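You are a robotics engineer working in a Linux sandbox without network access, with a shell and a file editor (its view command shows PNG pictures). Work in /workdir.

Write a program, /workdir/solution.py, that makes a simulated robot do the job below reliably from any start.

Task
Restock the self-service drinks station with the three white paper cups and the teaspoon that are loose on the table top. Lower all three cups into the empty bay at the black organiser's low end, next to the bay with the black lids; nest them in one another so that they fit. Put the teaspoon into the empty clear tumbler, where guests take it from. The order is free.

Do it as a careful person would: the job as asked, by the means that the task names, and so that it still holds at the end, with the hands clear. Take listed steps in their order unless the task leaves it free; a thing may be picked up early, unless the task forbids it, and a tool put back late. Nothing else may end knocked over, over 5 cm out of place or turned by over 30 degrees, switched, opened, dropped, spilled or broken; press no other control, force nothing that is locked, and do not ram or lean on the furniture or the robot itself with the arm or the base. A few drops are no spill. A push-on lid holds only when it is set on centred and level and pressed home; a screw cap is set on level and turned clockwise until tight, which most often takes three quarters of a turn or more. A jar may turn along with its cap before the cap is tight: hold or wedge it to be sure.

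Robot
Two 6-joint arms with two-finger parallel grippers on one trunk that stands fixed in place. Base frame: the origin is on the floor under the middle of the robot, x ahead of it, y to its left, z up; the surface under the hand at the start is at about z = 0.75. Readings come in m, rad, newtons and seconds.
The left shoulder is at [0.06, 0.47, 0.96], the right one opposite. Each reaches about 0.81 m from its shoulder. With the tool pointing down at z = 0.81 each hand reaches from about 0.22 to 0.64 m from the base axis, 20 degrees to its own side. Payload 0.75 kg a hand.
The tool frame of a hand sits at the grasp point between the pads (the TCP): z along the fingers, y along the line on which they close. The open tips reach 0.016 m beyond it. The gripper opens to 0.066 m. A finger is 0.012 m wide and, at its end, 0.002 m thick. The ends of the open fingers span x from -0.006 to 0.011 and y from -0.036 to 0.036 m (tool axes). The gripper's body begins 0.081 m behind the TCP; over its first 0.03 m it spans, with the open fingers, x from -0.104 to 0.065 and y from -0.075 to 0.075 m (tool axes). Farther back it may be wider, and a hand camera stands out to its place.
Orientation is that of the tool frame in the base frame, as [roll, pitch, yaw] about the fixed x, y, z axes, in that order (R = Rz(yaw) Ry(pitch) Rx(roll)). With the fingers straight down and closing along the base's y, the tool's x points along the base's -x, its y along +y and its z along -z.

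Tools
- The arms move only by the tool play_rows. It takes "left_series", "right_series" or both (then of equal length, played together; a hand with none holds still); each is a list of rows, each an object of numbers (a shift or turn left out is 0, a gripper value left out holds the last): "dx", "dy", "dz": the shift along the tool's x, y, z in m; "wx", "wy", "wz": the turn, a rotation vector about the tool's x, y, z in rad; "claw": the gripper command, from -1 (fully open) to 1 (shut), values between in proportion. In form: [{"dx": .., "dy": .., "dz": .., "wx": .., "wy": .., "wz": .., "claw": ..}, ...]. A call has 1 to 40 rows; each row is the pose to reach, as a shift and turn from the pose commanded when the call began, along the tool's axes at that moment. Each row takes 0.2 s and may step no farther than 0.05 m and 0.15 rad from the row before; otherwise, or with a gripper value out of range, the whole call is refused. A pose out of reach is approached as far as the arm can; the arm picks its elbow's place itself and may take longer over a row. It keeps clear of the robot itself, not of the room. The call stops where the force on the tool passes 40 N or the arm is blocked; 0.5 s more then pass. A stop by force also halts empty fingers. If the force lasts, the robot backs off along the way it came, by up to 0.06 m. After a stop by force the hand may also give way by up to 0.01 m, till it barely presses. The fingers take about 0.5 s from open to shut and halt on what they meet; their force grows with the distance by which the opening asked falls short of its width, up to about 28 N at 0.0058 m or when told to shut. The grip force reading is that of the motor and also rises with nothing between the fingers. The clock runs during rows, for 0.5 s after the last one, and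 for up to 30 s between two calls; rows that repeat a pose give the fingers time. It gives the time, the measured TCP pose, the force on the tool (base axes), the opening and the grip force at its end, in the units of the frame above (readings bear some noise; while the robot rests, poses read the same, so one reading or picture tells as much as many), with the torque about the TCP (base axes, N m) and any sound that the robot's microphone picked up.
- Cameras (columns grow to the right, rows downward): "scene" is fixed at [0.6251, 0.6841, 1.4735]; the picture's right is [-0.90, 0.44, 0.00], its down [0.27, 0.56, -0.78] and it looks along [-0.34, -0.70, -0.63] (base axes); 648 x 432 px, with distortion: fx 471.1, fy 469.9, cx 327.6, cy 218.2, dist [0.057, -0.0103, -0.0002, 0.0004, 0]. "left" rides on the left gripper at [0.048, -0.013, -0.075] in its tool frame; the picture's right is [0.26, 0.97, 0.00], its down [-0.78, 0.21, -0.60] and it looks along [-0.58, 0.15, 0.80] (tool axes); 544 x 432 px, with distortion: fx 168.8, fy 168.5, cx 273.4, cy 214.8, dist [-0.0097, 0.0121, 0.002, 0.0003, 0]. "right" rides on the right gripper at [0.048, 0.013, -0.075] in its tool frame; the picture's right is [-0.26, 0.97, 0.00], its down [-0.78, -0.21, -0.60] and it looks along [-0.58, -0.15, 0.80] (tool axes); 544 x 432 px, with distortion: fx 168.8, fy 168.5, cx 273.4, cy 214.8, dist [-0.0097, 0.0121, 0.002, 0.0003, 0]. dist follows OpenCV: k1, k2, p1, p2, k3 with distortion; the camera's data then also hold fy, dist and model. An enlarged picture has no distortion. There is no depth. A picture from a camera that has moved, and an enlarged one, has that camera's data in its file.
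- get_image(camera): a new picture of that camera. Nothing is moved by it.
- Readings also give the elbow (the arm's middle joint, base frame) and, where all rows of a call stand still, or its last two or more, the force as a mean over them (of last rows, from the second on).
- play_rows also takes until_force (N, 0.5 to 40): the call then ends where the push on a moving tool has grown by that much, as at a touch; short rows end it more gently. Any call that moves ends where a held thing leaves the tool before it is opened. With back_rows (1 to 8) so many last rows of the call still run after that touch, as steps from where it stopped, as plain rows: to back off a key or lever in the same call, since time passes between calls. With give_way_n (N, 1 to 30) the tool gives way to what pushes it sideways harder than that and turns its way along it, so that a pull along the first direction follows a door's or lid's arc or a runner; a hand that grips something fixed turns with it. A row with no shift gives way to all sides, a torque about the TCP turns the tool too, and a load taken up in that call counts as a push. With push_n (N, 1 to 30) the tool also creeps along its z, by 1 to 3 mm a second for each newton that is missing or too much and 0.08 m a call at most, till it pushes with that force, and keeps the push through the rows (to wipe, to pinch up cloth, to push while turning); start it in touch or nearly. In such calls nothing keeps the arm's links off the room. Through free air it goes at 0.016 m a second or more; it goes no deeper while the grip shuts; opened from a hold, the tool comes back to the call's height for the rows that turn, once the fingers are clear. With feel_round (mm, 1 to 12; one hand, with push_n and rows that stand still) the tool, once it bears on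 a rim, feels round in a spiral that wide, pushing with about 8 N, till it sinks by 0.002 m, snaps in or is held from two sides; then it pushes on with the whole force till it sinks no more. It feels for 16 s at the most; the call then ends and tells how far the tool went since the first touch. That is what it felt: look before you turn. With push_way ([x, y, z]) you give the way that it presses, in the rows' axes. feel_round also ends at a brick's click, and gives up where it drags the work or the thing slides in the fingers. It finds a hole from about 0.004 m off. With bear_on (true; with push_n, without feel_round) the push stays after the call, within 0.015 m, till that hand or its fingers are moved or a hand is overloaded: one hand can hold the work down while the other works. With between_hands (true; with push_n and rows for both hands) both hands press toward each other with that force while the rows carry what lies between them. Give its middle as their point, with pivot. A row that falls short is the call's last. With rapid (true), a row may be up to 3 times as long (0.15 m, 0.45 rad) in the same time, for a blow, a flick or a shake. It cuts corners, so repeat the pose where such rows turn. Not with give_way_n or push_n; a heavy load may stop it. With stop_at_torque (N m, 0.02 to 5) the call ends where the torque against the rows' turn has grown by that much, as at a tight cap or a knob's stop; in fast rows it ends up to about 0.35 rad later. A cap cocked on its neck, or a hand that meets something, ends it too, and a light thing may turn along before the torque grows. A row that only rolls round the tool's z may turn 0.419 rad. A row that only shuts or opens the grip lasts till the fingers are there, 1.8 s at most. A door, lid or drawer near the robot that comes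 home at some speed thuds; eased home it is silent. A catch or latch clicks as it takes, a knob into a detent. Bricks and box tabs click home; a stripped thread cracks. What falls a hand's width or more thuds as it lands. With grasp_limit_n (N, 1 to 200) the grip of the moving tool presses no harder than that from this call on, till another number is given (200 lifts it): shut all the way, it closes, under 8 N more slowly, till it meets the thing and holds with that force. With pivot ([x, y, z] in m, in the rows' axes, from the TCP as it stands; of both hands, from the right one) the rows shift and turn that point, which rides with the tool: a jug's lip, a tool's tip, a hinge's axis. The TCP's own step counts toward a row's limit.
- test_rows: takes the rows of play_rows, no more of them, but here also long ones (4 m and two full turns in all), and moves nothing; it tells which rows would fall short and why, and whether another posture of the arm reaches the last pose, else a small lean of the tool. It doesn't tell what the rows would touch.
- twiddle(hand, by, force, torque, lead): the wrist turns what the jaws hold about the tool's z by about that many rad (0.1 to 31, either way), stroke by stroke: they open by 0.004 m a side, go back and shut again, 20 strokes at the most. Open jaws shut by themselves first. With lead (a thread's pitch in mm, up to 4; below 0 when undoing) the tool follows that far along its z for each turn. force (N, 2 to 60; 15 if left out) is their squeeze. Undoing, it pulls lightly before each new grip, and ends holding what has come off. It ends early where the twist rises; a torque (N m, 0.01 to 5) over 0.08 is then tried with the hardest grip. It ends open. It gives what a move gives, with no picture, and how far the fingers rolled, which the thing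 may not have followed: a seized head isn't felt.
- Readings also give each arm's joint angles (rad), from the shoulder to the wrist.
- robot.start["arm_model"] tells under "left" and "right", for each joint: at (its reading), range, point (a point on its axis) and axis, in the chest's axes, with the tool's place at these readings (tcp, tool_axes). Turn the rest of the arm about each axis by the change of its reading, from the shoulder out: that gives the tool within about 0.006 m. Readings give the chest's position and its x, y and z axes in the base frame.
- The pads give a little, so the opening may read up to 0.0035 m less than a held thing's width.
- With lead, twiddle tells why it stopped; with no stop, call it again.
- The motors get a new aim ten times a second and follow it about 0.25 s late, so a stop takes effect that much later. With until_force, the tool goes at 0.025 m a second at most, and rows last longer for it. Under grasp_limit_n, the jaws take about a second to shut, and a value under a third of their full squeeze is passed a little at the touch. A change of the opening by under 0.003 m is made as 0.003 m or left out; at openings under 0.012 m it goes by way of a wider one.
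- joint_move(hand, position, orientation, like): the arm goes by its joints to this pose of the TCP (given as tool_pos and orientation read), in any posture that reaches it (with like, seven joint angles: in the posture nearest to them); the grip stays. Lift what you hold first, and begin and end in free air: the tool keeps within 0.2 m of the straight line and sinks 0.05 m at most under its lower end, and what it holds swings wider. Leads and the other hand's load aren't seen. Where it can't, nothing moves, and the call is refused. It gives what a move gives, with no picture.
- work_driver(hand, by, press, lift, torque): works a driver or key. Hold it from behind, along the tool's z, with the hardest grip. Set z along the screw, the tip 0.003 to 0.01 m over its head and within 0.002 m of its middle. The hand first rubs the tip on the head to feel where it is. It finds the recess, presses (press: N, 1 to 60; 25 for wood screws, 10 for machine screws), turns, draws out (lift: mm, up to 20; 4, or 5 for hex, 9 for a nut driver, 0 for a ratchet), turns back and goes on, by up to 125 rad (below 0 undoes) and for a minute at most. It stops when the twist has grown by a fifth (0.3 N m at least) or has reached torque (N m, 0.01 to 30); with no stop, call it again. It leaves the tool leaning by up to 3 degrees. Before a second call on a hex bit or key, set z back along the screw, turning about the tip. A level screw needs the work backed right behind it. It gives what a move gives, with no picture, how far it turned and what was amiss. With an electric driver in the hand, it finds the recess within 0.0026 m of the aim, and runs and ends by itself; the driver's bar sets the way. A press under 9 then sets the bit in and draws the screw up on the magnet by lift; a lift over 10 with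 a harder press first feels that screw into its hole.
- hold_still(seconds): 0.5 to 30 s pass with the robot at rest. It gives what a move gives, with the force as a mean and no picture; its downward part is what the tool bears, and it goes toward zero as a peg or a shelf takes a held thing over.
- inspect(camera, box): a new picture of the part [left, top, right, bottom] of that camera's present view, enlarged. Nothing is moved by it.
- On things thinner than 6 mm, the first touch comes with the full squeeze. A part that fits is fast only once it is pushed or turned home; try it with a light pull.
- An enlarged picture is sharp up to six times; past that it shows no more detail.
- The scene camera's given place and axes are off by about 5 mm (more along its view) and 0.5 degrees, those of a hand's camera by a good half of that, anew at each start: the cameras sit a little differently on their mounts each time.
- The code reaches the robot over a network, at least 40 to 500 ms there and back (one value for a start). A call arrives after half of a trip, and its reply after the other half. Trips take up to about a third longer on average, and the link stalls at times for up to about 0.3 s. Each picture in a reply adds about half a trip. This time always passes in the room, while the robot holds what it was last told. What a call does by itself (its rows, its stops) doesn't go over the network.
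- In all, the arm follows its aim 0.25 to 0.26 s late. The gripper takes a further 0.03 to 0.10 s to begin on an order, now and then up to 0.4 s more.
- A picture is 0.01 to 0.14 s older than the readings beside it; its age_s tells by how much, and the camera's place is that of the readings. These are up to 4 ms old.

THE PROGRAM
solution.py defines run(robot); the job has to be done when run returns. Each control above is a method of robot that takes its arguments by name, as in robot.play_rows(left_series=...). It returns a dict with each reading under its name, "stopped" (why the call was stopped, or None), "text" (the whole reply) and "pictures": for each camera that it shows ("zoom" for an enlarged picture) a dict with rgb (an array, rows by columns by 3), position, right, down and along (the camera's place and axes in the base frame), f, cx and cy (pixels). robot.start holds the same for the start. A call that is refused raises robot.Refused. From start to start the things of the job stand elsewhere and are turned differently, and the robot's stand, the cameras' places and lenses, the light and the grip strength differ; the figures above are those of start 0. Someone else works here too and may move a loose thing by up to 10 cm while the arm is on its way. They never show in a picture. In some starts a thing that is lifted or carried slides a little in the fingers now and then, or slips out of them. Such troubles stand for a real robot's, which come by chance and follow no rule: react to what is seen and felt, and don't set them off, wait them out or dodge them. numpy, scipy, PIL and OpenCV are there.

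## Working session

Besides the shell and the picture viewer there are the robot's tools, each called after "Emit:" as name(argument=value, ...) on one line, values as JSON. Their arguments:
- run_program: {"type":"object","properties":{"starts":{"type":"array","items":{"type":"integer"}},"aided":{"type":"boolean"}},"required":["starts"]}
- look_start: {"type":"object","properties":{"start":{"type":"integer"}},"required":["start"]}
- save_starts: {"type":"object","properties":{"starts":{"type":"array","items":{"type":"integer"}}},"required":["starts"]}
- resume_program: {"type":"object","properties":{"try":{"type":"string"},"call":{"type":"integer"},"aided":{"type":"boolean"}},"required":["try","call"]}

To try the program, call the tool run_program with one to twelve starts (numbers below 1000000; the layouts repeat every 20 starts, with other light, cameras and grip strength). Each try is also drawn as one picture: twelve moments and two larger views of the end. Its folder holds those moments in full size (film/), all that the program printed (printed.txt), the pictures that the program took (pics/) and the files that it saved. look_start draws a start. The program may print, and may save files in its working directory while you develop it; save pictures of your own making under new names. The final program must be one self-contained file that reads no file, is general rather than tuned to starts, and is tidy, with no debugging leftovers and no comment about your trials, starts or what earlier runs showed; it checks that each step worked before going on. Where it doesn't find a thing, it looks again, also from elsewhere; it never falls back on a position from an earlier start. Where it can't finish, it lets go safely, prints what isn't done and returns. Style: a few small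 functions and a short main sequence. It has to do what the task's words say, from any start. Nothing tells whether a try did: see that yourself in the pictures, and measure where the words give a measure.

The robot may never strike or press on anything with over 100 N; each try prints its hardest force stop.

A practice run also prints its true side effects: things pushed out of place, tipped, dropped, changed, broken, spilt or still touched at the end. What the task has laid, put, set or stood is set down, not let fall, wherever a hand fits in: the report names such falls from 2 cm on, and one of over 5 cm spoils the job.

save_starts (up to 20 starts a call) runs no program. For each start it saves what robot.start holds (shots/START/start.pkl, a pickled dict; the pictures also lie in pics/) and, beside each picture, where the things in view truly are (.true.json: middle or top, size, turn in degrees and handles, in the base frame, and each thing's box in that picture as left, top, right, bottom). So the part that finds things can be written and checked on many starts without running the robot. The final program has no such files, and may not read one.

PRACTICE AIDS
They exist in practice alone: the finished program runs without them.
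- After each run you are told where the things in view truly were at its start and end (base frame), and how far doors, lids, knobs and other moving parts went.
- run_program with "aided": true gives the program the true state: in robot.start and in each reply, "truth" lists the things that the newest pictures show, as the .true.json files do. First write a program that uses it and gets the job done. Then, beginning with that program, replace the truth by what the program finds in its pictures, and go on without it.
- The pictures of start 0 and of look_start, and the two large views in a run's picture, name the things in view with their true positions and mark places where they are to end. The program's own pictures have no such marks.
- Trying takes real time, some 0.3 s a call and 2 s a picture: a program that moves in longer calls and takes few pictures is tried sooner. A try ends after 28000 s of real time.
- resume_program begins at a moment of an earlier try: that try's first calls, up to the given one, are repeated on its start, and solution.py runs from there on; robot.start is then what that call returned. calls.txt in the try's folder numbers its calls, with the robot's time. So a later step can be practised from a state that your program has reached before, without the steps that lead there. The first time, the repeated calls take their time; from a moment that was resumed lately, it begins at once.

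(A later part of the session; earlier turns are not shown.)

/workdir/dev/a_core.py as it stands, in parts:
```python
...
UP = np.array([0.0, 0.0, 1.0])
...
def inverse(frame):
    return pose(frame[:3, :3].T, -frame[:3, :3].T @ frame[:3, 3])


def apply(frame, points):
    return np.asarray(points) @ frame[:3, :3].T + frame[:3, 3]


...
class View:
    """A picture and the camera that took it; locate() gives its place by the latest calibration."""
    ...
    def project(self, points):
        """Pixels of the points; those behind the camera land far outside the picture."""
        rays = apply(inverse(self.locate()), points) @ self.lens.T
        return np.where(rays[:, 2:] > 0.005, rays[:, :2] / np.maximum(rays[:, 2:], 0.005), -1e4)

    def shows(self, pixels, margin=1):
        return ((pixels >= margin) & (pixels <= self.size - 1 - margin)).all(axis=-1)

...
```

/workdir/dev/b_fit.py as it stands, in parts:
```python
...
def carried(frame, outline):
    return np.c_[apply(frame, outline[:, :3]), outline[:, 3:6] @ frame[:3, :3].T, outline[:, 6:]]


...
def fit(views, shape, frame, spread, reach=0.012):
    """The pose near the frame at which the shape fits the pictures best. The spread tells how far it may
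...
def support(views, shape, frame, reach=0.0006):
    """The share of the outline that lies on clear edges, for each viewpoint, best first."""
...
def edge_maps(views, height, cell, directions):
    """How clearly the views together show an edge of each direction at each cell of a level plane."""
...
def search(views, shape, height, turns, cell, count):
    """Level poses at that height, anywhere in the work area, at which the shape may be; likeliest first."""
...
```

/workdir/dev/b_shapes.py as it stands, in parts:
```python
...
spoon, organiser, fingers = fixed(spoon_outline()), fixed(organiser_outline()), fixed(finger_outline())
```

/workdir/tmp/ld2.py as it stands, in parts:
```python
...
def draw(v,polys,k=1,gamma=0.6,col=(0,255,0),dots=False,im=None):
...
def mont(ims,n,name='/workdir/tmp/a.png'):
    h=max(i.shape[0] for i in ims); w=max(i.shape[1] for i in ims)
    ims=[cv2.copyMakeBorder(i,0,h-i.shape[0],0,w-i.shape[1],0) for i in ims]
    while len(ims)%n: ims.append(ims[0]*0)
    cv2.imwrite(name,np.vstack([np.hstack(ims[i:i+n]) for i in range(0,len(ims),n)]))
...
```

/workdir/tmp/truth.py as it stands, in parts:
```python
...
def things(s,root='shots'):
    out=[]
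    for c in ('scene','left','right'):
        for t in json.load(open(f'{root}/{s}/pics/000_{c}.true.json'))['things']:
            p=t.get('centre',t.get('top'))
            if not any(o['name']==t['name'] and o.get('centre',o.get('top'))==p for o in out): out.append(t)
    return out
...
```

Emit:
run_program(starts=[0,2,4,6,7,9,11,12,14,15,18,19], aided=true)

```text
start 0: the program ran to its end; ended at 232 s after 71 calls; force stops 0; side effects: none; picture: runs/006_start0/film.png
truly, at the start (base frame, m): paper cup middle [0.451, 0.171, 0.815], turned 73.0 degrees; front left organiser bay top [0.596, 0.163, 0.753], turned -90.0 degrees; paper cup middle [0.422, 0.314, 0.815], turned 23.0 degrees; paper cup middle [0.249, 0.207, 0.815], turned -137.0 degrees; teaspoon middle [0.351, -0.042, 0.757], turned 176.0 degrees; tumbler middle [0.483, -0.198, 0.796], turned 140.0 degrees; cup lid middle [0.596, 0.037, 0.791], turned 120.0 degrees; cup lid middle [0.596, 0.037, 0.785], turned 30.0 degrees; cup lid middle [0.596, 0.037, 0.779], turned -60.0 degrees; cup lid middle [0.313, 0.481, 0.779], turned -115.0 degrees
truly, at the end (base frame, m): paper cup middle [0.451, 0.171, 0.815], turned 73.0 degrees; front left organiser bay top [0.596, 0.163, 0.753], turned -90.0 degrees; paper cup middle [0.422, 0.314, 0.815], turned 23.0 degrees; paper cup middle [0.249, 0.207, 0.815], turned -137.0 degrees; teaspoon middle [0.351, -0.042, 0.757], turned 176.0 degrees; tumbler middle [0.483, -0.198, 0.796], turned 140.0 degrees; sponge middle [0.285, -0.82, 0.766]; cup lid middle [0.313, 0.481, 0.779], turned -115.0 degrees; cup lid middle [0.313, 0.481, 0.773], turned 178.0 degrees; cup lid middle [0.313, 0.481, 0.767], turned 110.0 degrees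; plastic bag middle [0.38, 0.497, 0.773]; cup lid middle [0.44, 0.509, 0.785], turned -48.0 degrees
scene [0.0, -1.9, 2.3, 1.2, -0.4, 3.5] 0
left [-5.4, -3.2, 4.8, 57.2, 52.8, -48.0, 9.9, 7.7, -0.8, -5.6, 1.2, 3.3, -6.0, -3.6, 0.2] [ 1.1  0.7 -1.4]
right [-11.9, -3.4, 2.6, 1.5, 7.8, 31.6, -10.1, 4.4, -0.9, 2.7, 0.4, -5.6, 0.4, -2.5, 0.2] [ 1.4  0.5 -0.6]

start 2: the program ran to its end; ended at 221 s after 70 calls; force stops 0; side effects: none; picture: runs/006_start2/film.png
truly, at the start (base frame, m): paper cup middle [0.394, 0.235, 0.815], turned -88.0 degrees; front left organiser bay top [0.596, 0.213, 0.753], turned -90.0 degrees; paper cup middle [0.417, 0.373, 0.815], turned -113.0 degrees; paper cup middle [0.254, 0.25, 0.815], turned -18.0 degrees; teaspoon middle [0.24, -0.011, 0.757], turned -48.0 degrees; tumbler middle [0.504, -0.198, 0.796], turned 148.0 degrees; cup lid middle [0.44, 0.559, 0.785], turned -48.0 degrees; cup lid middle [0.44, 0.559, 0.779], turned -115.0 degrees; cup lid middle [0.44, 0.559, 0.773], turned 177.0 degrees; plastic bag middle [0.38, 0.547, 0.773]; cup lid middle [0.313, 0.531, 0.779], turned -115.0 degrees; cup lid middle [0.44, 0.559, 0.767], turned 110.0 degrees; cup lid middle [0.313, 0.531, 0.773], turned 178.0 degrees; wooden tray middle [0.378, 0.536, 0.758], turned -90.0 degrees; cup lid middle [0.313, 0.531, 0.767], turned 110.0 degrees; cup lid middle [0.596, 0.087, 0.791], turned 120.0 degrees
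truly, at the end (base frame, m): paper cup middle [0.394, 0.235, 0.815], turned -88.0 degrees; front left organiser bay top [0.596, 0.213, 0.753], turned -90.0 degrees; paper cup middle [0.417, 0.373, 0.815], turned -113.0 degrees; paper cup middle [0.254, 0.25, 0.815], turned -18.0 degrees; teaspoon middle [0.24, -0.011, 0.757], turned -48.0 degrees; tumbler middle [0.504, -0.198, 0.796], turned 148.0 degrees; sponge middle [0.285, -0.77, 0.766]; cup lid middle [0.313, 0.531, 0.779], turned -115.0 degrees; cup lid middle [0.313, 0.531, 0.773], turned 178.0 degrees; cup lid middle [0.313, 0.531, 0.767], turned 110.0 degrees; plastic bag middle [0.38, 0.547, 0.773]; cup lid middle [0.44, 0.559, 0.785], turned -48.0 degrees; cup lid middle [0.44, 0.559, 0.779], turned -115.0 degrees; wooden tray middle [0.378, 0.536, 0.758], turned -90.0 degrees; cup lid middle [0.44, 0.559, 0.773], turned 177.0 degrees; cup lid middle [0.44, 0.559, 0.767], turned 110.0 degrees
scene [-0.6, 1.4, 10.9, -1.2, 0.7, -1.1] 0
left [-13.8, -2.7, 4.8, 41.0, 53.8, 15.4, 6.9, -3.9, 0.6, 0.6, 0.0, -1.3, -4.6, -4.6, -0.1] [ 0.6  0.9 -0.9]
right [2.5, 3.7, -4.8, -20.2, 40.0, -43.8, -2.7, -4.9, 0.1, -7.3, -2.9, 5.9, -1.3, -1.3, -0.0] [-0.6  0.3 -0.3]

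start 4: the program ran to its end; ended at 221 s after 66 calls; force stops 0; side effects: none; picture: runs/006_start4/film.png
truly, at the start (base frame, m): paper cup middle [0.471, 0.154, 0.815], turned -90.0 degrees; front left organiser bay top [0.596, 0.163, 0.753], turned -90.0 degrees; paper cup middle [0.42, 0.28, 0.815], turned -102.0 degrees; paper cup middle [0.247, 0.198, 0.815], turned 7.0 degrees; teaspoon middle [0.439, 0.039, 0.757], turned 41.0 degrees; tumbler middle [0.548, -0.242, 0.796], turned -5.0 degrees; cup lid middle [0.596, 0.037, 0.791], turned 120.0 degrees; cup lid middle [0.596, 0.037, 0.785], turned 30.0 degrees; cup lid middle [0.596, 0.037, 0.779], turned -60.0 degrees
truly, at the end (base frame, m): paper cup middle [0.471, 0.154, 0.815], turned -90.0 degrees; front left organiser bay top [0.596, 0.163, 0.753], turned -90.0 degrees; paper cup middle [0.42, 0.28, 0.815], turned -102.0 degrees; paper cup middle [0.247, 0.198, 0.815], turned 7.0 degrees; teaspoon middle [0.439, 0.039, 0.757], turned 41.0 degrees; tumbler middle [0.548, -0.242, 0.796], turned -5.0 degrees; sponge middle [0.285, -0.82, 0.766]; cup lid middle [0.313, 0.481, 0.779], turned -115.0 degrees; cup lid middle [0.313, 0.481, 0.773], turned 178.0 degrees; cup lid middle [0.313, 0.481, 0.767], turned 110.0 degrees; plastic bag middle [0.38, 0.497, 0.773]
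scene [0.6, 1.7, 1.1, -7.9, -4.5, 1.5] 0
left [37.9, 4.1, 3.2, -121.6, -0.3, -14.6, 1.9, -9.0, -2.1, 0.1, -2.5, 3.4, 2.0, -4.2, 0.4] [ 0.  -0.2 -0.8]
right [-2.6, -0.2, 1.9, 3.8, -33.0, 47.1, -5.9, -2.0, -0.6, -3.0, 0.9, 0.3, -0.4, -0.8, 0.0] [ 0.9  0.1 -0.3]

start 6: the program ran to its end; ended at 240 s after 70 calls; force stops 0; side effects: none; picture: runs/006_start6/film.png
truly, at the start (base frame, m): paper cup middle [0.447, 0.216, 0.815], turned 161.0 degrees; front left organiser bay top [0.596, 0.213, 0.753], turned -90.0 degrees; paper cup middle [0.4, 0.34, 0.815], turned -90.0 degrees; paper cup middle [0.255, 0.25, 0.815], turned -12.0 degrees; teaspoon middle [0.409, 0.068, 0.757], turned -107.0 degrees; tumbler middle [0.471, -0.128, 0.796], turned -84.0 degrees; cup lid middle [0.313, 0.531, 0.779], turned -115.0 degrees; cup lid middle [0.313, 0.531, 0.773], turned 178.0 degrees; cup lid middle [0.313, 0.531, 0.767], turned 110.0 degrees; plastic bag middle [0.38, 0.547, 0.773]; cup lid middle [0.44, 0.559, 0.785], turned -48.0 degrees; cup lid middle [0.44, 0.559, 0.779], turned -115.0 degrees; cup lid middle [0.44, 0.559, 0.773], turned 177.0 degrees; wooden tray middle [0.378, 0.536, 0.758], turned -90.0 degrees; cup lid middle [0.44, 0.559, 0.767], turned 110.0 degrees; cup lid middle [0.596, 0.087, 0.791], turned 120.0 degrees
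truly, at the end (base frame, m): paper cup middle [0.447, 0.216, 0.815], turned 161.0 degrees; front left organiser bay top [0.596, 0.213, 0.753], turned -90.0 degrees; paper cup middle [0.4, 0.34, 0.815], turned -90.0 degrees; paper cup middle [0.255, 0.25, 0.815], turned -12.0 degrees; teaspoon middle [0.409, 0.068, 0.757], turned -107.0 degrees; tumbler middle [0.471, -0.128, 0.796], turned -84.0 degrees; sponge middle [0.285, -0.77, 0.766]; cup lid middle [0.313, 0.531, 0.779], turned -115.0 degrees; cup lid middle [0.313, 0.531, 0.773], turned 178.0 degrees; cup lid middle [0.313, 0.531, 0.767], turned 110.0 degrees; plastic bag middle [0.38, 0.547, 0.773]; cup lid middle [0.44, 0.559, 0.785], turned -48.0 degrees; cup lid middle [0.44, 0.559, 0.779], turned -115.0 degrees; wooden tray middle [0.378, 0.536, 0.758], turned -90.0 degrees; cup lid middle [0.44, 0.559, 0.773], turned 177.0 degrees
scene [-0.1, -0.1, -4.6, 1.8, -2.4, -1.3] 0
left [8.7, -0.9, -1.1, -17.4, 7.1, -48.5, -0.4, -1.3, -1.7, -0.6, 1.4, 0.1, 0.2, -0.1, 0.1] [-0.5 -0.2 -0.3]
right [9.1, -0.6, 2.0, -36.7, 22.0, 48.0, 0.9, 1.6, -1.6, 2.6, 2.3, -2.4, -0.3, 4.9, 0.0] [ 0.  -1.  -0.2]

start 7: the program ran to its end; ended at 254 s after 76 calls; force stops 0; side effects: none; picture: runs/006_start7/film.png
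truly, at the start (base frame, m): paper cup middle [0.46, 0.2, 0.815], turned -99.0 degrees; front left organiser bay top [0.596, 0.213, 0.753], turned -90.0 degrees; paper cup middle [0.418, 0.333, 0.815], turned -63.0 degrees; paper cup middle [0.289, 0.234, 0.815], turned -166.0 degrees; teaspoon middle [0.299, 0.142, 0.757], turned -171.0 degrees; tumbler middle [0.565, -0.047, 0.796], turned 40.0 degrees; cup lid middle [0.515, -0.625, 0.758], turned 10.0 degrees; cup lid middle [0.515, -0.75, 0.758], turned -60.0 degrees; sponge middle [0.285, -0.77, 0.766]; cup lid middle [0.313, 0.531, 0.779], turned -115.0 degrees; cup lid middle [0.313, 0.531, 0.773], turned 178.0 degrees
truly, at the end (base frame, m): paper cup middle [0.46, 0.2, 0.815], turned -99.0 degrees; front left organiser bay top [0.596, 0.213, 0.753], turned -90.0 degrees; paper cup middle [0.418, 0.333, 0.815], turned -63.0 degrees; paper cup middle [0.289, 0.234, 0.815], turned -166.0 degrees; teaspoon middle [0.299, 0.142, 0.757], turned -171.0 degrees; tumbler middle [0.565, -0.047, 0.796], turned 40.0 degrees; sponge middle [0.285, -0.77, 0.766]; cup lid middle [0.313, 0.531, 0.779], turned -115.0 degrees; cup lid middle [0.313, 0.531, 0.773], turned 178.0 degrees; cup lid middle [0.313, 0.531, 0.767], turned 110.0 degrees; plastic bag middle [0.38, 0.547, 0.773]; cup lid middle [0.44, 0.559, 0.785], turned -48.0 degrees; cup lid middle [0.44, 0.559, 0.779], turned -115.0 degrees; wooden tray middle [0.378, 0.536, 0.758], turned -89.0 degrees; cup lid middle [0.44, 0.559, 0.773], turned 177.0 degrees
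scene [-2.1, 0.2, -6.5, -1.9, 5.7, -2.5] 0
left [9.0, 1.8, 2.3, -36.8, 27.3, 23.7, 5.9, -3.9, -1.1, 3.4, 0.8, -1.1, 1.4, -5.3, -0.3] [ 0.2 -0.7 -0.6]
right [14.0, -1.0, 3.9, -47.3, 29.4, 63.1, 7.6, 2.4, -1.7, -0.8, -0.9, 0.6, -4.3, -5.1, 0.4] [-0.  -0.3 -0.3]

start 9: the program ran to its end; ended at 226 s after 73 calls; force stops 0; side effects: none; picture: runs/006_start9/film.png
truly, at the start (base frame, m): paper cup middle [0.44, 0.167, 0.815], turned -169.0 degrees; front left organiser bay top [0.596, 0.163, 0.753], turned -90.0 degrees; paper cup middle [0.424, 0.306, 0.815], turned 56.0 degrees; paper cup middle [0.276, 0.214, 0.815], turned 179.0 degrees; teaspoon middle [0.277, -0.134, 0.757], turned -113.0 degrees; tumbler middle [0.596, -0.151, 0.796], turned -166.0 degrees; cup lid middle [0.313, 0.481, 0.779], turned -115.0 degrees; cup lid middle [0.313, 0.481, 0.773], turned 178.0 degrees; cup lid middle [0.313, 0.481, 0.767], turned 110.0 degrees; plastic bag middle [0.38, 0.497, 0.773]; wooden tray middle [0.378, 0.486, 0.758], turned -90.0 degrees; cup lid middle [0.44, 0.509, 0.785], turned -48.0 degrees; cup lid middle [0.44, 0.509, 0.779], turned -115.0 degrees; cup lid middle [0.44, 0.509, 0.773], turned 177.0 degrees; cup lid middle [0.44, 0.509, 0.767], turned 110.0 degrees; cup lid middle [0.596, 0.037, 0.791], turned 120.0 degrees
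truly, at the end (base frame, m): paper cup middle [0.44, 0.167, 0.815], turned -169.0 degrees; front left organiser bay top [0.596, 0.163, 0.753], turned -90.0 degrees; paper cup middle [0.424, 0.306, 0.815], turned 56.0 degrees; paper cup middle [0.276, 0.214, 0.815], turned 179.0 degrees; teaspoon middle [0.277, -0.134, 0.757], turned -113.0 degrees; tumbler middle [0.596, -0.151, 0.796], turned -166.0 degrees; sponge middle [0.285, -0.82, 0.766]; cup lid middle [0.313, 0.481, 0.779], turned -115.0 degrees; cup lid middle [0.313, 0.481, 0.773], turned 178.0 degrees; cup lid middle [0.313, 0.481, 0.767], turned 110.0 degrees; plastic bag middle [0.38, 0.497, 0.773]
scene [-0.6, 1.5, 0.9, -6.6, -5.0, 0.6] 0
left [7.8, 0.2, -2.0, -20.1, -17.9, 50.9, -1.2, -3.9, -0.7, 0.3, 1.3, 1.2, -0.5, 1.7, -0.4] [-0.4 -0.1 -0.3]
right [-12.4, 1.1, -3.8, 42.8, 14.2, -45.5, 5.3, -5.3, 1.2, 0.8, -0.8, -1.1, -1.5, -7.4, -0.1] [ 0.5 -0.8 -0.1]

start 11: the program ran to its end; ended at 240 s after 76 calls; force stops 0; side effects: none; picture: runs/006_start11/film.png
truly, at the start (base frame, m): paper cup middle [0.452, 0.123, 0.815], turned 128.0 degrees; front left organiser bay top [0.596, 0.163, 0.753], turned -90.0 degrees; paper cup middle [0.396, 0.271, 0.815], turned 172.0 degrees; paper cup middle [0.257, 0.218, 0.815], turned 153.0 degrees; teaspoon middle [0.391, -0.103, 0.757], turned -176.0 degrees; tumbler middle [0.524, -0.186, 0.796], turned 73.0 degrees; cup lid middle [0.313, 0.481, 0.779], turned -115.0 degrees; cup lid middle [0.313, 0.481, 0.773], turned 178.0 degrees; cup lid middle [0.313, 0.481, 0.767], turned 110.0 degrees; plastic bag middle [0.38, 0.497, 0.773]; wooden tray middle [0.378, 0.486, 0.758], turned -90.0 degrees; cup lid middle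 [0.44, 0.509, 0.785], turned -48.0 degrees; cup lid middle [0.44, 0.509, 0.779], turned -115.0 degrees; cup lid middle [0.44, 0.509, 0.773], turned 177.0 degrees; cup lid middle [0.44, 0.509, 0.767], turned 110.0 degrees; cup lid middle [0.596, 0.037, 0.791], turned 120.0 degrees
truly, at the end (base frame, m): paper cup middle [0.452, 0.123, 0.815], turned 128.0 degrees; front left organiser bay top [0.596, 0.163, 0.753], turned -90.0 degrees; paper cup middle [0.396, 0.271, 0.815], turned 172.0 degrees; paper cup middle [0.257, 0.218, 0.815], turned 153.0 degrees; teaspoon middle [0.391, -0.103, 0.757], turned -176.0 degrees; tumbler middle [0.524, -0.186, 0.796], turned 73.0 degrees; sponge middle [0.285, -0.82, 0.766]; cup lid middle [0.313, 0.481, 0.779], turned -115.0 degrees; cup lid middle [0.313, 0.481, 0.773], turned 178.0 degrees; cup lid middle [0.313, 0.481, 0.767], turned 110.0 degrees; plastic bag middle [0.38, 0.497, 0.773]
scene [-0.1, 1.5, -4.8, -6.0, -3.8, -3.5] 0
left [-1.6, 1.2, -1.0, -4.0, 11.4, 46.7, -2.6, -6.9, -1.3, 3.8, 3.4, -1.6, 0.2, -3.6, -0.7] [-0.3 -0.  -1.1]
right [13.4, 3.0, -1.9, -39.3, 32.1, -33.1, 3.3, -2.8, -2.6, 2.5, 2.9, -4.5, 1.6, -2.0, -0.4] [-0.1 -0.7 -0.9]

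start 12: the program ran to its end; ended at 231 s after 70 calls; force stops 0; side effects: none; picture: runs/006_start12/film.png
truly, at the start (base frame, m): paper cup middle [0.441, 0.156, 0.815], turned 180.0 degrees; front left organiser bay top [0.596, 0.163, 0.753], turned -90.0 degrees; paper cup middle [0.404, 0.322, 0.815], turned -82.0 degrees; paper cup middle [0.233, 0.273, 0.815], turned 93.0 degrees; teaspoon middle [0.242, 0.059, 0.757], turned 79.0 degrees; tumbler middle [0.55, -0.207, 0.796], turned 14.0 degrees; cup lid middle [0.515, -0.675, 0.758], turned 10.0 degrees; cup lid middle [0.313, 0.481, 0.779], turned -115.0 degrees; cup lid middle [0.313, 0.481, 0.773], turned 178.0 degrees; cup lid middle [0.313, 0.481, 0.767], turned 110.0 degrees; plastic bag middle [0.38, 0.497, 0.773]; cup lid middle [0.44, 0.509, 0.785], turned -48.0 degrees; wooden tray middle [0.378, 0.486, 0.758], turned -89.0 degrees; cup lid middle [0.44, 0.509, 0.779], turned -115.0 degrees; cup lid middle [0.44, 0.509, 0.773], turned 177.0 degrees; cup lid middle [0.44, 0.509, 0.767], turned 110.0 degrees
truly, at the end (base frame, m): paper cup middle [0.441, 0.156, 0.815], turned 180.0 degrees; front left organiser bay top [0.596, 0.163, 0.753], turned -90.0 degrees; paper cup middle [0.404, 0.322, 0.815], turned -82.0 degrees; paper cup middle [0.233, 0.273, 0.815], turned 93.0 degrees; teaspoon middle [0.242, 0.059, 0.757], turned 79.0 degrees; tumbler middle [0.55, -0.207, 0.796], turned 14.0 degrees; sponge middle [0.285, -0.82, 0.766]; cup lid middle [0.313, 0.481, 0.779], turned -115.0 degrees; cup lid middle [0.313, 0.481, 0.773], turned 178.0 degrees; cup lid middle [0.313, 0.481, 0.767], turned 110.0 degrees; plastic bag middle [0.38, 0.497, 0.773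]; cup lid middle [0.44, 0.509, 0.785], turned -48.0 degrees
scene [0.6, -1.1, 4.4, 5.8, -2.7, 1.1] 0
left [-9.9, 2.8, -7.0, 17.7, 13.1, -41.7, -6.6, 2.2, 0.8, -0.9, 1.2, -2.2, 0.2, -0.2, 0.1] [-0.1  0.4  0.7]
right [23.2, 1.6, 8.0, -68.0, 20.8, 61.4, 2.8, 4.8, -0.2, -1.7, 4.1, 0.9, 3.5, -6.3, -0.2] [-0.6  1.  -1.2]

start 14: the program ran to its end; ended at 246 s after 71 calls; force stops 0; side effects: none; picture: runs/006_start14/film.png
truly, at the start (base frame, m): paper cup middle [0.407, 0.131, 0.815], turned -15.0 degrees; front left organiser bay top [0.596, 0.163, 0.753], turned -90.0 degrees; paper cup middle [0.341, 0.307, 0.815], turned -55.0 degrees; paper cup middle [0.275, 0.157, 0.815], turned 8.0 degrees; teaspoon middle [0.232, 0.023, 0.757], turned -70.0 degrees; tumbler middle [0.55, -0.223, 0.796], turned 33.0 degrees; cup lid middle [0.596, 0.037, 0.791], turned 120.0 degrees; cup lid middle [0.596, 0.037, 0.785], turned 30.0 degrees
truly, at the end (base frame, m): paper cup middle [0.407, 0.131, 0.815], turned -15.0 degrees; front left organiser bay top [0.596, 0.163, 0.753], turned -90.0 degrees; paper cup middle [0.341, 0.307, 0.815], turned -55.0 degrees; paper cup middle [0.275, 0.157, 0.815], turned 8.0 degrees; teaspoon middle [0.232, 0.023, 0.757], turned -70.0 degrees; tumbler middle [0.55, -0.223, 0.796], turned 33.0 degrees; sponge middle [0.285, -0.82, 0.766]; cup lid middle [0.313, 0.481, 0.779], turned -115.0 degrees; cup lid middle [0.313, 0.481, 0.773], turned 178.0 degrees; cup lid middle [0.313, 0.481, 0.767], turned 110.0 degrees; plastic bag middle [0.38, 0.497, 0.773]
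scene [-1.6, -2.7, 0.9, -7.3, 3.0, 1.7] 0
left [1.3, -6.3, 7.6, 18.9, 16.0, -24.2, 4.0, 6.7, -4.1, 1.2, -1.0, 0.7, 2.6, -1.5, 0.2] [ 0.2 -0.3 -1.4]
right [0.5, -3.7, 9.6, -25.8, 52.1, -32.9, 5.8, 10.3, -2.8, 0.4, 0.7, 0.5, -5.7, -8.4, -0.2] [ 0.4 -0.8 -1.2]

start 15: the program ran to its end; ended at 220 s after 66 calls; force stops 0; side effects: none; picture: runs/006_start15/film.png
truly, at the start (base frame, m): paper cup middle [0.455, 0.195, 0.815], turned 99.0 degrees; front left organiser bay top [0.596, 0.213, 0.753], turned -90.0 degrees; paper cup middle [0.412, 0.357, 0.815], turned 6.0 degrees; paper cup middle [0.275, 0.312, 0.815], turned -79.0 degrees; teaspoon middle [0.448, 0.02, 0.757], turned -149.0 degrees; tumbler middle [0.469, -0.147, 0.796], turned -105.0 degrees; cup lid middle [0.313, 0.531, 0.779], turned -115.0 degrees; cup lid middle [0.313, 0.531, 0.773], turned 178.0 degrees; cup lid middle [0.44, 0.559, 0.785], turned -48.0 degrees; plastic bag middle [0.38, 0.547, 0.773]; cup lid middle [0.313, 0.531, 0.767], turned 110.0 degrees; cup lid middle [0.44, 0.559, 0.779], turned -115.0 degrees; cup lid middle [0.44, 0.559, 0.773], turned 177.0 degrees; wooden tray middle [0.378, 0.536, 0.758], turned -89.0 degrees; cup lid middle [0.44, 0.559, 0.767], turned 110.0 degrees; cup lid middle [0.596, 0.087, 0.791], turned 120.0 degrees
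truly, at the end (base frame, m): paper cup middle [0.455, 0.195, 0.815], turned 99.0 degrees; front left organiser bay top [0.596, 0.213, 0.753], turned -90.0 degrees; paper cup middle [0.412, 0.357, 0.815], turned 6.0 degrees; paper cup middle [0.275, 0.312, 0.815], turned -79.0 degrees; teaspoon middle [0.448, 0.02, 0.757], turned -149.0 degrees; tumbler middle [0.469, -0.147, 0.796], turned -105.0 degrees; sponge middle [0.285, -0.77, 0.766]; cup lid middle [0.313, 0.531, 0.779], turned -115.0 degrees; cup lid middle [0.313, 0.531, 0.773], turned 178.0 degrees; cup lid middle [0.313, 0.531, 0.767], turned 110.0 degrees; plastic bag middle [0.38, 0.547, 0.773]; cup lid middle [0.44, 0.559, 0.785], turned -48.0 degrees; cup lid middle [0.44, 0.559, 0.779], turned -115.0 degrees; wooden tray middle [0.378, 0.536, 0.758], turned -89.0 degrees; cup lid middle [0.44, 0.559, 0.773], turned 177.0 degrees
scene [0.2, -0.1, -2.0, -10.1, -1.9, 0.6] 0
left [28.9, -2.2, 2.3, -89.3, -18.5, -11.7, -3.5, -3.9, -4.7, -1.0, 1.4, -2.8, 0.4, -1.8, -0.1] [ 0.2 -0.4 -1.8]
right [15.0, -3.0, -0.6, -42.1, 8.4, 10.8, 2.2, 4.7, -4.2, 2.5, 0.4, -5.9, 5.6, 0.9, 0.1] [ 1.  -0.6 -1.5]

start 18: the program ran to its end; ended at 240 s after 70 calls; force stops 0; side effects: none; picture: runs/006_start18/film.png
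truly, at the start (base frame, m): paper cup middle [0.421, 0.133, 0.815], turned -84.0 degrees; front left organiser bay top [0.596, 0.163, 0.753], turned -90.0 degrees; paper cup middle [0.408, 0.284, 0.815], turned 64.0 degrees; paper cup middle [0.25, 0.268, 0.815], turned 130.0 degrees; teaspoon middle [0.411, 0.014, 0.757], turned -15.0 degrees; tumbler middle [0.473, -0.25, 0.796], turned -9.0 degrees; cup lid middle [0.596, 0.037, 0.791], turned 120.0 degrees; cup lid middle [0.596, 0.037, 0.785], turned 30.0 degrees; cup lid middle [0.313, 0.481, 0.779], turned -115.0 degrees
truly, at the end (base frame, m): paper cup middle [0.421, 0.133, 0.815], turned -84.0 degrees; front left organiser bay top [0.596, 0.163, 0.753], turned -90.0 degrees; paper cup middle [0.408, 0.284, 0.815], turned 64.0 degrees; paper cup middle [0.25, 0.268, 0.815], turned 130.0 degrees; teaspoon middle [0.411, 0.014, 0.757], turned -15.0 degrees; tumbler middle [0.473, -0.25, 0.796], turned -9.0 degrees; sponge middle [0.285, -0.82, 0.766]; cup lid middle [0.313, 0.481, 0.779], turned -115.0 degrees; cup lid middle [0.313, 0.481, 0.773], turned 178.0 degrees; cup lid middle [0.313, 0.481, 0.767], turned 110.0 degrees
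scene [-1.4, 0.7, -10.3, -0.5, -1.4, 0.1] 0
left [6.8, -11.2, 19.3, -31.3, 31.5, -10.2, 6.8, -6.0, -6.9, -1.4, -0.6, -6.3, -3.7, -3.8, 0.2] [-0.6 -0.2 -2.3]
right [2.4, -0.7, -2.8, 11.7, 22.6, -47.4, 2.0, 1.2, -2.9, -1.4, 0.2, 0.7, -9.3, -9.3, -0.3] [-0.3 -1.6 -0.3]

start 19: the program ran to its end; ended at 233 s after 76 calls; force stops 0; side effects: none; picture: runs/006_start19/film.png
truly, at the start (base frame, m): paper cup middle [0.415, 0.141, 0.815], turned 166.0 degrees; front left organiser bay top [0.596, 0.163, 0.753], turned -90.0 degrees; paper cup middle [0.421, 0.297, 0.815], turned -130.0 degrees; paper cup middle [0.274, 0.197, 0.815], turned -116.0 degrees; teaspoon middle [0.291, 0.023, 0.757], turned -88.0 degrees; tumbler middle [0.615, -0.141, 0.796], turned 2.0 degrees; cup lid middle [0.313, 0.481, 0.779], turned -115.0 degrees; cup lid middle [0.313, 0.481, 0.773], turned 178.0 degrees; cup lid middle [0.313, 0.481, 0.767], turned 110.0 degrees; plastic bag middle [0.38, 0.497, 0.773]; cup lid middle [0.44, 0.509, 0.785], turned -48.0 degrees; wooden tray middle [0.378, 0.486, 0.758], turned -90.0 degrees; cup lid middle [0.44, 0.509, 0.779], turned -115.0 degrees; cup lid middle [0.44, 0.509, 0.773], turned 177.0 degrees; cup lid middle [0.44, 0.509, 0.767], turned 110.0 degrees; cup lid middle [0.596, 0.037, 0.791], turned 120.0 degrees
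truly, at the end (base frame, m): paper cup middle [0.415, 0.141, 0.815], turned 166.0 degrees; front left organiser bay top [0.596, 0.163, 0.753], turned -90.0 degrees; paper cup middle [0.421, 0.297, 0.815], turned -130.0 degrees; paper cup middle [0.274, 0.197, 0.815], turned -116.0 degrees; teaspoon middle [0.291, 0.023, 0.757], turned -88.0 degrees; tumbler middle [0.615, -0.141, 0.796], turned 2.0 degrees; sponge middle [0.285, -0.82, 0.766]; cup lid middle [0.313, 0.481, 0.779], turned -115.0 degrees; cup lid middle [0.313, 0.481, 0.773], turned 178.0 degrees; cup lid middle [0.313, 0.481, 0.767], turned 110.0 degrees; plastic bag middle [0.38, 0.497, 0.773]
scene [-2.0, 1.3, -5.6, -5.5, -5.7, -3.4] 0
left [-7.5, -7.8, 9.6, 5.2, 25.2, -16.5, 7.4, -5.7, -3.7, -1.6, 0.4, -2.8, 0.2, -4.6, 0.1] [ 0.5  0.6 -1.7]
right [8.5, -3.0, 1.6, -8.0, -2.9, 99.9, 5.2, -2.5, -2.0, -0.4, 3.9, -0.4, 6.5, 2.5, -0.1] [ 0.8  1.2 -1. ]
```

```bash
cd /workdir && cat > tmp/ld3.py <<'EOF'
from ld2 import *
import time
def mk(d):
    rgb=cv2.imdecode(d['jpg'],1)
    v=View(dict(rgb=rgb,f=d['f'],cx=d['cx'],cy=d['cy']),lambda c=d['cam']:c); v.rgb=rgb; return v
def load(path): return [mk(d) for d in pickle.load(open(path,'rb'))]
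def truth(s):
    from truth import things
    T=things(s%20,'/workdir/shots')
    g=lambda n:[np.r_[t.get('centre',t.get('top'))[:2],np.radians(t['yaw'])] for t in T if n in t['name']]
    return dict(cup=g('paper cup'),tumbler=g('tumbler'),spoon=g('teaspoon'),organiser=[b[:3]+[-0.055,-0.056,np.pi/2] for b in g('bay')],fallen=[])
def show(v,shape,frame,k=1,im=None,col=(0,255,0),gamma=.6):
    return draw(v,[carried(frame,shape(apply(inverse(frame),v.eye)))[:,:3]],dots=True,k=k,im=im,col=col,gamma=gamma)
EOF
cat > tmp/s1.py <<'EOF'
from ld3 import *
K=dict(cup=(cup_rim,0.879,1,.002,7,[.002,.002,.001,0,0,0]),tumbler=(tumbler_rim,.841,1,.002,4,[.002,.002,.001,0,0,0]),
  spoon=(spoon,.75,90,.002,5,[.002,.002,0,0,0,.04]),organiser=(organiser,.75,120,.004,3,[.003,.003,0,0,0,.02]),fallen=(fallen_cup,.75,48,.004,5,[.004,.004,0,0,0,.06]))
for s in (0,2,4,6,7,9,11,12,14,15,18,19):
    V=load(f'../runs/006_start{s}/survey0.pkl'); T=truth(s)
    print('---',s,len(V))
    for n,(shape,h,turns,cell,count,spread) in K.items():
        t0=time.time(); C=search(V,shape,h,turns,cell,count); t1=time.time(); o=''
        for c in C:
            f=fit(V,shape,c,spread); sup=support(V,shape,f)
            e=min([np.linalg.norm(f[:2,3]-t[:2]) for t in T[n]]+[9])
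            o+=f" {'*%d'%(e*1000) if e<.03 else '-'}[{sup[0]:.2f} {sup[1]:.2f} {sup[2]:.2f}]"
        print(f'{n[:5]:5s} {t1-t0:.1f} {time.time()-t1:.1f}',o.replace('0.','.'))
EOF
cd tmp && python s1.py
```

```text
--- 0 14
cup   0.9 1.9  *5[1.00 .90 .76] *6[1.00 1.00 .67] *4[1.00 1.00 .89] -[.40 .22 .18] -[.39 .19 .14] -[.42 .40 .36] -[.32 .29 .15]
tumbl 0.8 1.1  *10[1.00 .99 .88] -[.50 .11 .10] -[.49 .24 .17] -[.42 .38 .33]
spoon 4.4 1.6  *8[.94 .87 .84] -[.68 .66 .55] -[.70 .66 .62] -[.64 .62 .58] -[.48 .47 .35]
organ 3.2 1.1  *8[.82 .72 .58] -[.57 .54 .18] -[.34 .31 .28]
falle 1.9 3.9  -[.34 .32 .24] -[.72 .45 .35] -[.75 .45 .35] -[.30 .23 .21] -[.30 .25 .21]
--- 2 14
cup   0.8 1.7  *6[1.00 .99 .99] *7[1.00 1.00 .72] *6[1.00 1.00 .67] -[.69 .17 .08] -[.32 .31 .29] -[.32 .22 .18] -[.51 .15 .14]
tumbl 0.8 1.0  *9[1.00 1.00 .97] -[.57 .38 .28] -[.38 .22 .17] -[.68 .21 .04]
spoon 4.4 1.1  *9[.87 .74 .68] -[.66 .64 .57] -[.70 .66 .65] -[.66 .65 .58] -[.60 .45 .42]
organ 3.1 1.2  *6[.76 .59 .51] -[.49 .45 .23] -[.42 .36 .33]
falle 1.9 3.2  -[.62 .62 .34] -[.70 .45 .33] -[.30 .25 .22] -[.31 .30 .18] -[.81 .47 .34]
--- 4 12
cup   0.8 2.6  *3[1.00 1.00 .76] *3[1.00 .97 .97] *3[1.00 .94 .93] -[.42 .25 .14] -[.33 .28 .21] -[.36 .18 .15] -[.22 .18 .17]
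tumbl 0.8 1.2  *3[1.00 1.00 1.00] -[.86 .12 .00] -[.22 .22 .17] -[.40 .17 .12]
spoon 4.5 2.2  *3[.95 .81 .74] -[.86 .82 .74] -[.73 .69 .60] -[.71 .61 .58] -[.69 .60 .57]
organ 3.0 1.6  *3[.99 .76 .58] -[.58 .54 .18] -[.46 .31 .28]
falle 1.8 4.0  -[.28 .27 .23] -[.54 .29 .28] -[.48 .43 .28] -[.61 .29 .19] -[.47 .39 .27]
--- 6 14
cup   0.9 2.9  *2[1.00 .99 .85] *2[1.00 1.00 .85] *1[1.00 1.00 .72] -[.62 .18 .00] -[.25 .21 .19] -[.38 .19 .18] -[.26 .19 .18]
tumbl 1.2 2.0  *3[1.00 1.00 1.00] -[.43 .29 .19] -[.38 .18 .07] -[.47 .18 .14]
spoon 5.1 3.1  *2[.95 .91 .90] -[.62 .56 .56] -[.70 .69 .62] -[.81 .78 .68] -[.78 .70 .70]
organ 5.0 2.9  *2[.77 .72 .58] -[.44 .40 .25] -[.58 .34 .25]
falle 3.0 6.5  -[.26 .18 .13] -[.31 .29 .23] -[.35 .28 .26] -[.76 .27 .26] -[.66 .42 .17]
--- 7 17
cup   1.1 4.8  *2[1.00 .96 .85] *2[1.00 .94 .69] *2[1.00 1.00 1.00] -[.22 .19 .15] -[.40 .28 .12] -[.38 .24 .21] -[.25 .24 .10]
tumbl 1.2 3.3  *1[1.00 1.00 .82] -[.38 .33 .15] -[.44 .43 .36] -[.38 .32 .25]
spoon 5.8 3.6  *2[.88 .88 .70] -[.68 .62 .58] -[.57 .49 .39] -[.52 .51 .49] -[.58 .52 .45]
organ 4.5 2.4  *1[.75 .63 .54] -[.51 .46 .26] -[.43 .36 .23]
falle 2.8 6.6  -[.30 .27 .25] -[.55 .50 .38] -[.49 .27 .20] -[.53 .30 .29] -[.19 .19 .09]
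--- 9 17
cup   1.0 3.0  *4[1.00 1.00 .97] *5[1.00 .96 .79] *5[1.00 1.00 .99] -[.43 .15 .12] -[.39 .10 .08] -[.33 .29 .10] -[.47 .25 .24]
tumbl 1.1 1.4  *4[1.00 1.00 .83] -[.94 .33 .21] -[.43 .32 .29] -[.96 .24 .19]
spoon 5.5 1.7  *3[1.00 .96 .91] -[.53 .51 .48] -[.87 .77 .74] -[.78 .74 .73] -[.70 .69 .66]
organ 4.2 1.9  *2[.90 .71 .54] -[.65 .33 .29] -[.32 .28 .26]
falle 2.4 4.5  -[.42 .24 .23] -[.34 .29 .27] -[.36 .34 .27] -[.31 .30 .20] -[.45 .43 .42]
--- 11 17
cup   1.0 2.4  *6[1.00 1.00 1.00] *6[1.00 1.00 1.00] *6[1.00 1.00 1.00] -[.78 .25 .06] -[.61 .32 .29] -[.53 .25 .19] -[.58 .19 .08]
tumbl 1.0 1.5  *6[1.00 1.00 1.00] -[.97 .39 .33] -[.83 .21 .04] -[.64 .51 .32]
spoon 5.3 1.7  -[.74 .69 .66] -[.75 .70 .70] -[.74 .64 .62] *5[.92 .87 .84] -[.75 .66 .65]
organ 3.8 1.7  *5[.90 .74 .63] -[.57 .39 .27] -[.39 .28 .25]
falle 2.4 5.4  -[.59 .32 .29] -[.45 .27 .21] -[.46 .43 .41] -[.46 .28 .28] -[.55 .53 .34]
--- 12 14
cup   0.9 2.4  *5[1.00 1.00 .86] *6[1.00 1.00 .99] *6[1.00 1.00 .44] -[.86 .22 .12] -[.43 .17 .15] -[.53 .24 .11] -[.46 .35 .18]
tumbl 0.9 1.8  *4[1.00 1.00 1.00] -[.40 .28 .17] -[.46 .35 .28] -[.75 .06 .01]
spoon 4.9 2.4  *6[.99 .95 .94] -[.73 .60 .48] -[.66 .43 .43] -[.61 .57 .55] -[.70 .62 .51]
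organ 3.7 1.5  *5[.73 .57 .53] -[.48 .46 .20] -[.42 .33 .32]
falle 2.4 4.5  -[.43 .34 .32] -[.56 .42 .37] -[.35 .30 .20] -[.23 .23 .15] -[.23 .20 .15]
--- 14 14
cup   0.9 3.8  *5[1.00 1.00 1.00] *6[1.00 1.00 .99] *6[1.00 1.00 1.00] -[.25 .15 .10] -[.38 .24 .18] -[.35 .25 .14] -[.24 .11 .07]
tumbl 0.9 1.5  *8[1.00 1.00 1.00] -[.39 .24 .19] -[.42 .35 .06] -[.38 .15 .12]
spoon 4.9 2.1  -[.77 .64 .55] -[.68 .58 .56] *8[.96 .84 .62] -[.66 .58 .51] -[.79 .57 .38]
organ 3.7 2.3  *9[.80 .65 .58] -[.51 .50 .19] -[.34 .33 .29]
falle 2.3 5.5  -[.68 .13 .08] -[.68 .28 .24] -[.54 .23 .23] -[.34 .29 .23] -[.30 .27 .25]
--- 15 12
cup   0.8 2.7  *0[1.00 1.00 .99] *0[.99 .90 .62] *0[1.00 1.00 .46] -[.19 .15 .12] -[.19 .14 .12] -[.39 .31 .29] -[.31 .24 .15]
tumbl 0.8 1.8  *1[1.00 1.00 1.00] -[.38 .35 .24] -[.35 .22 .15] -[.28 .19 .19]
spoon 4.6 2.4  *1[.99 .96 .88] -[.65 .61 .38] -[.57 .51 .51] -[.58 .55 .55] -[.66 .61 .56]
organ 3.0 1.7  *4[.87 .69 .46] -[.47 .39 .30] -[.62 .36 .23]
falle 1.7 3.5  -[.33 .28 .24] -[.62 .45 .31] -[.56 .31 .23] -[.74 .58 .24] -[.33 .23 .23]
--- 18 14
cup   0.8 3.0  *3[1.00 1.00 .92] *2[1.00 1.00 .57] *2[1.00 1.00 1.00] -[.49 .15 .10] -[.21 .18 .17] -[.33 .17 .07] -[.18 .14 .12]
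tumbl 0.8 1.6  *3[1.00 1.00 1.00] -[.39 .14 .07] -[.53 .38 .08] -[.97 .17 .15]
spoon 4.6 1.7  *4[.91 .90 .87] -[.71 .65 .60] -[.69 .65 .58] -[.71 .60 .57] -[.65 .61 .60]
organ 3.4 1.7  *7[.65 .62 .61] -[.57 .37 .20] -[.37 .35 .29]
falle 2.1 3.8  -[.43 .35 .20] -[.45 .33 .22] -[.29 .27 .21] -[.47 .30 .27] -[.30 .23 .15]
--- 19 17
cup   1.0 2.4  *1[1.00 1.00 1.00] *2[1.00 1.00 1.00] *2[1.00 1.00 1.00] -[.49 .18 .08] -[.97 .08 .01] -[.32 .31 .21] -[.43 .18 .17]
tumbl 1.1 1.6  *2[1.00 .99 .69] -[.38 .31 .29] -[.50 .14 .06] -[.43 .04 .04]
spoon 5.3 1.5  *4[.94 .92 .87] -[.74 .66 .64] -[.73 .66 .64] -[.60 .57 .57] -[.70 .66 .51]
organ 4.0 1.5  *1[.89 .70 .57] -[.54 .35 .28] -[.53 .50 .18]
falle 2.4 4.6  -[.41 .39 .34] -[.38 .35 .31] -[.32 .26 .23] -[.42 .12 .04] -[.43 .13 .05]
```

```bash
cd /workdir && cat > tmp/s2.py <<'EOF'
from ld3 import *
ims=[]
for s in (4,11,14):
    V=load(f'../runs/006_start{s}/survey0.pkl')
    m=np.max(edge_maps(V,.755,.002,12),axis=0); im=cv2.cvtColor(np.clip(m*150,0,255).astype(np.uint8),cv2.COLOR_GRAY2BGR)
    for c in search(V,spoon,.75,90,.002,5):
        p=carried(c,spoon(UP))[:,:2]; ij=((p-[.15,-.44])/.002).astype(int).clip(0,[374,499]); im[ij[:,0],ij[:,1]]=(0,0,255)
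    ims.append(im)
for s in (4,11,14):
    V=load(f'../runs/006_start{s}/survey0.pkl')
    f=fit(V,organiser,search(V,organiser,.75,60,.004,1)[0],[.003,.003,0,0,0,.02])
    for v in sorted(V,key=lambda v:-v.shows(v.project(carried(f,organiser(UP))[:,:3])).mean())[:2]: ims.append(show(v,organiser,f,gamma=.45))
mont(ims,3)
EOF
cd tmp && python s2.py
```

```text
(no output)
```

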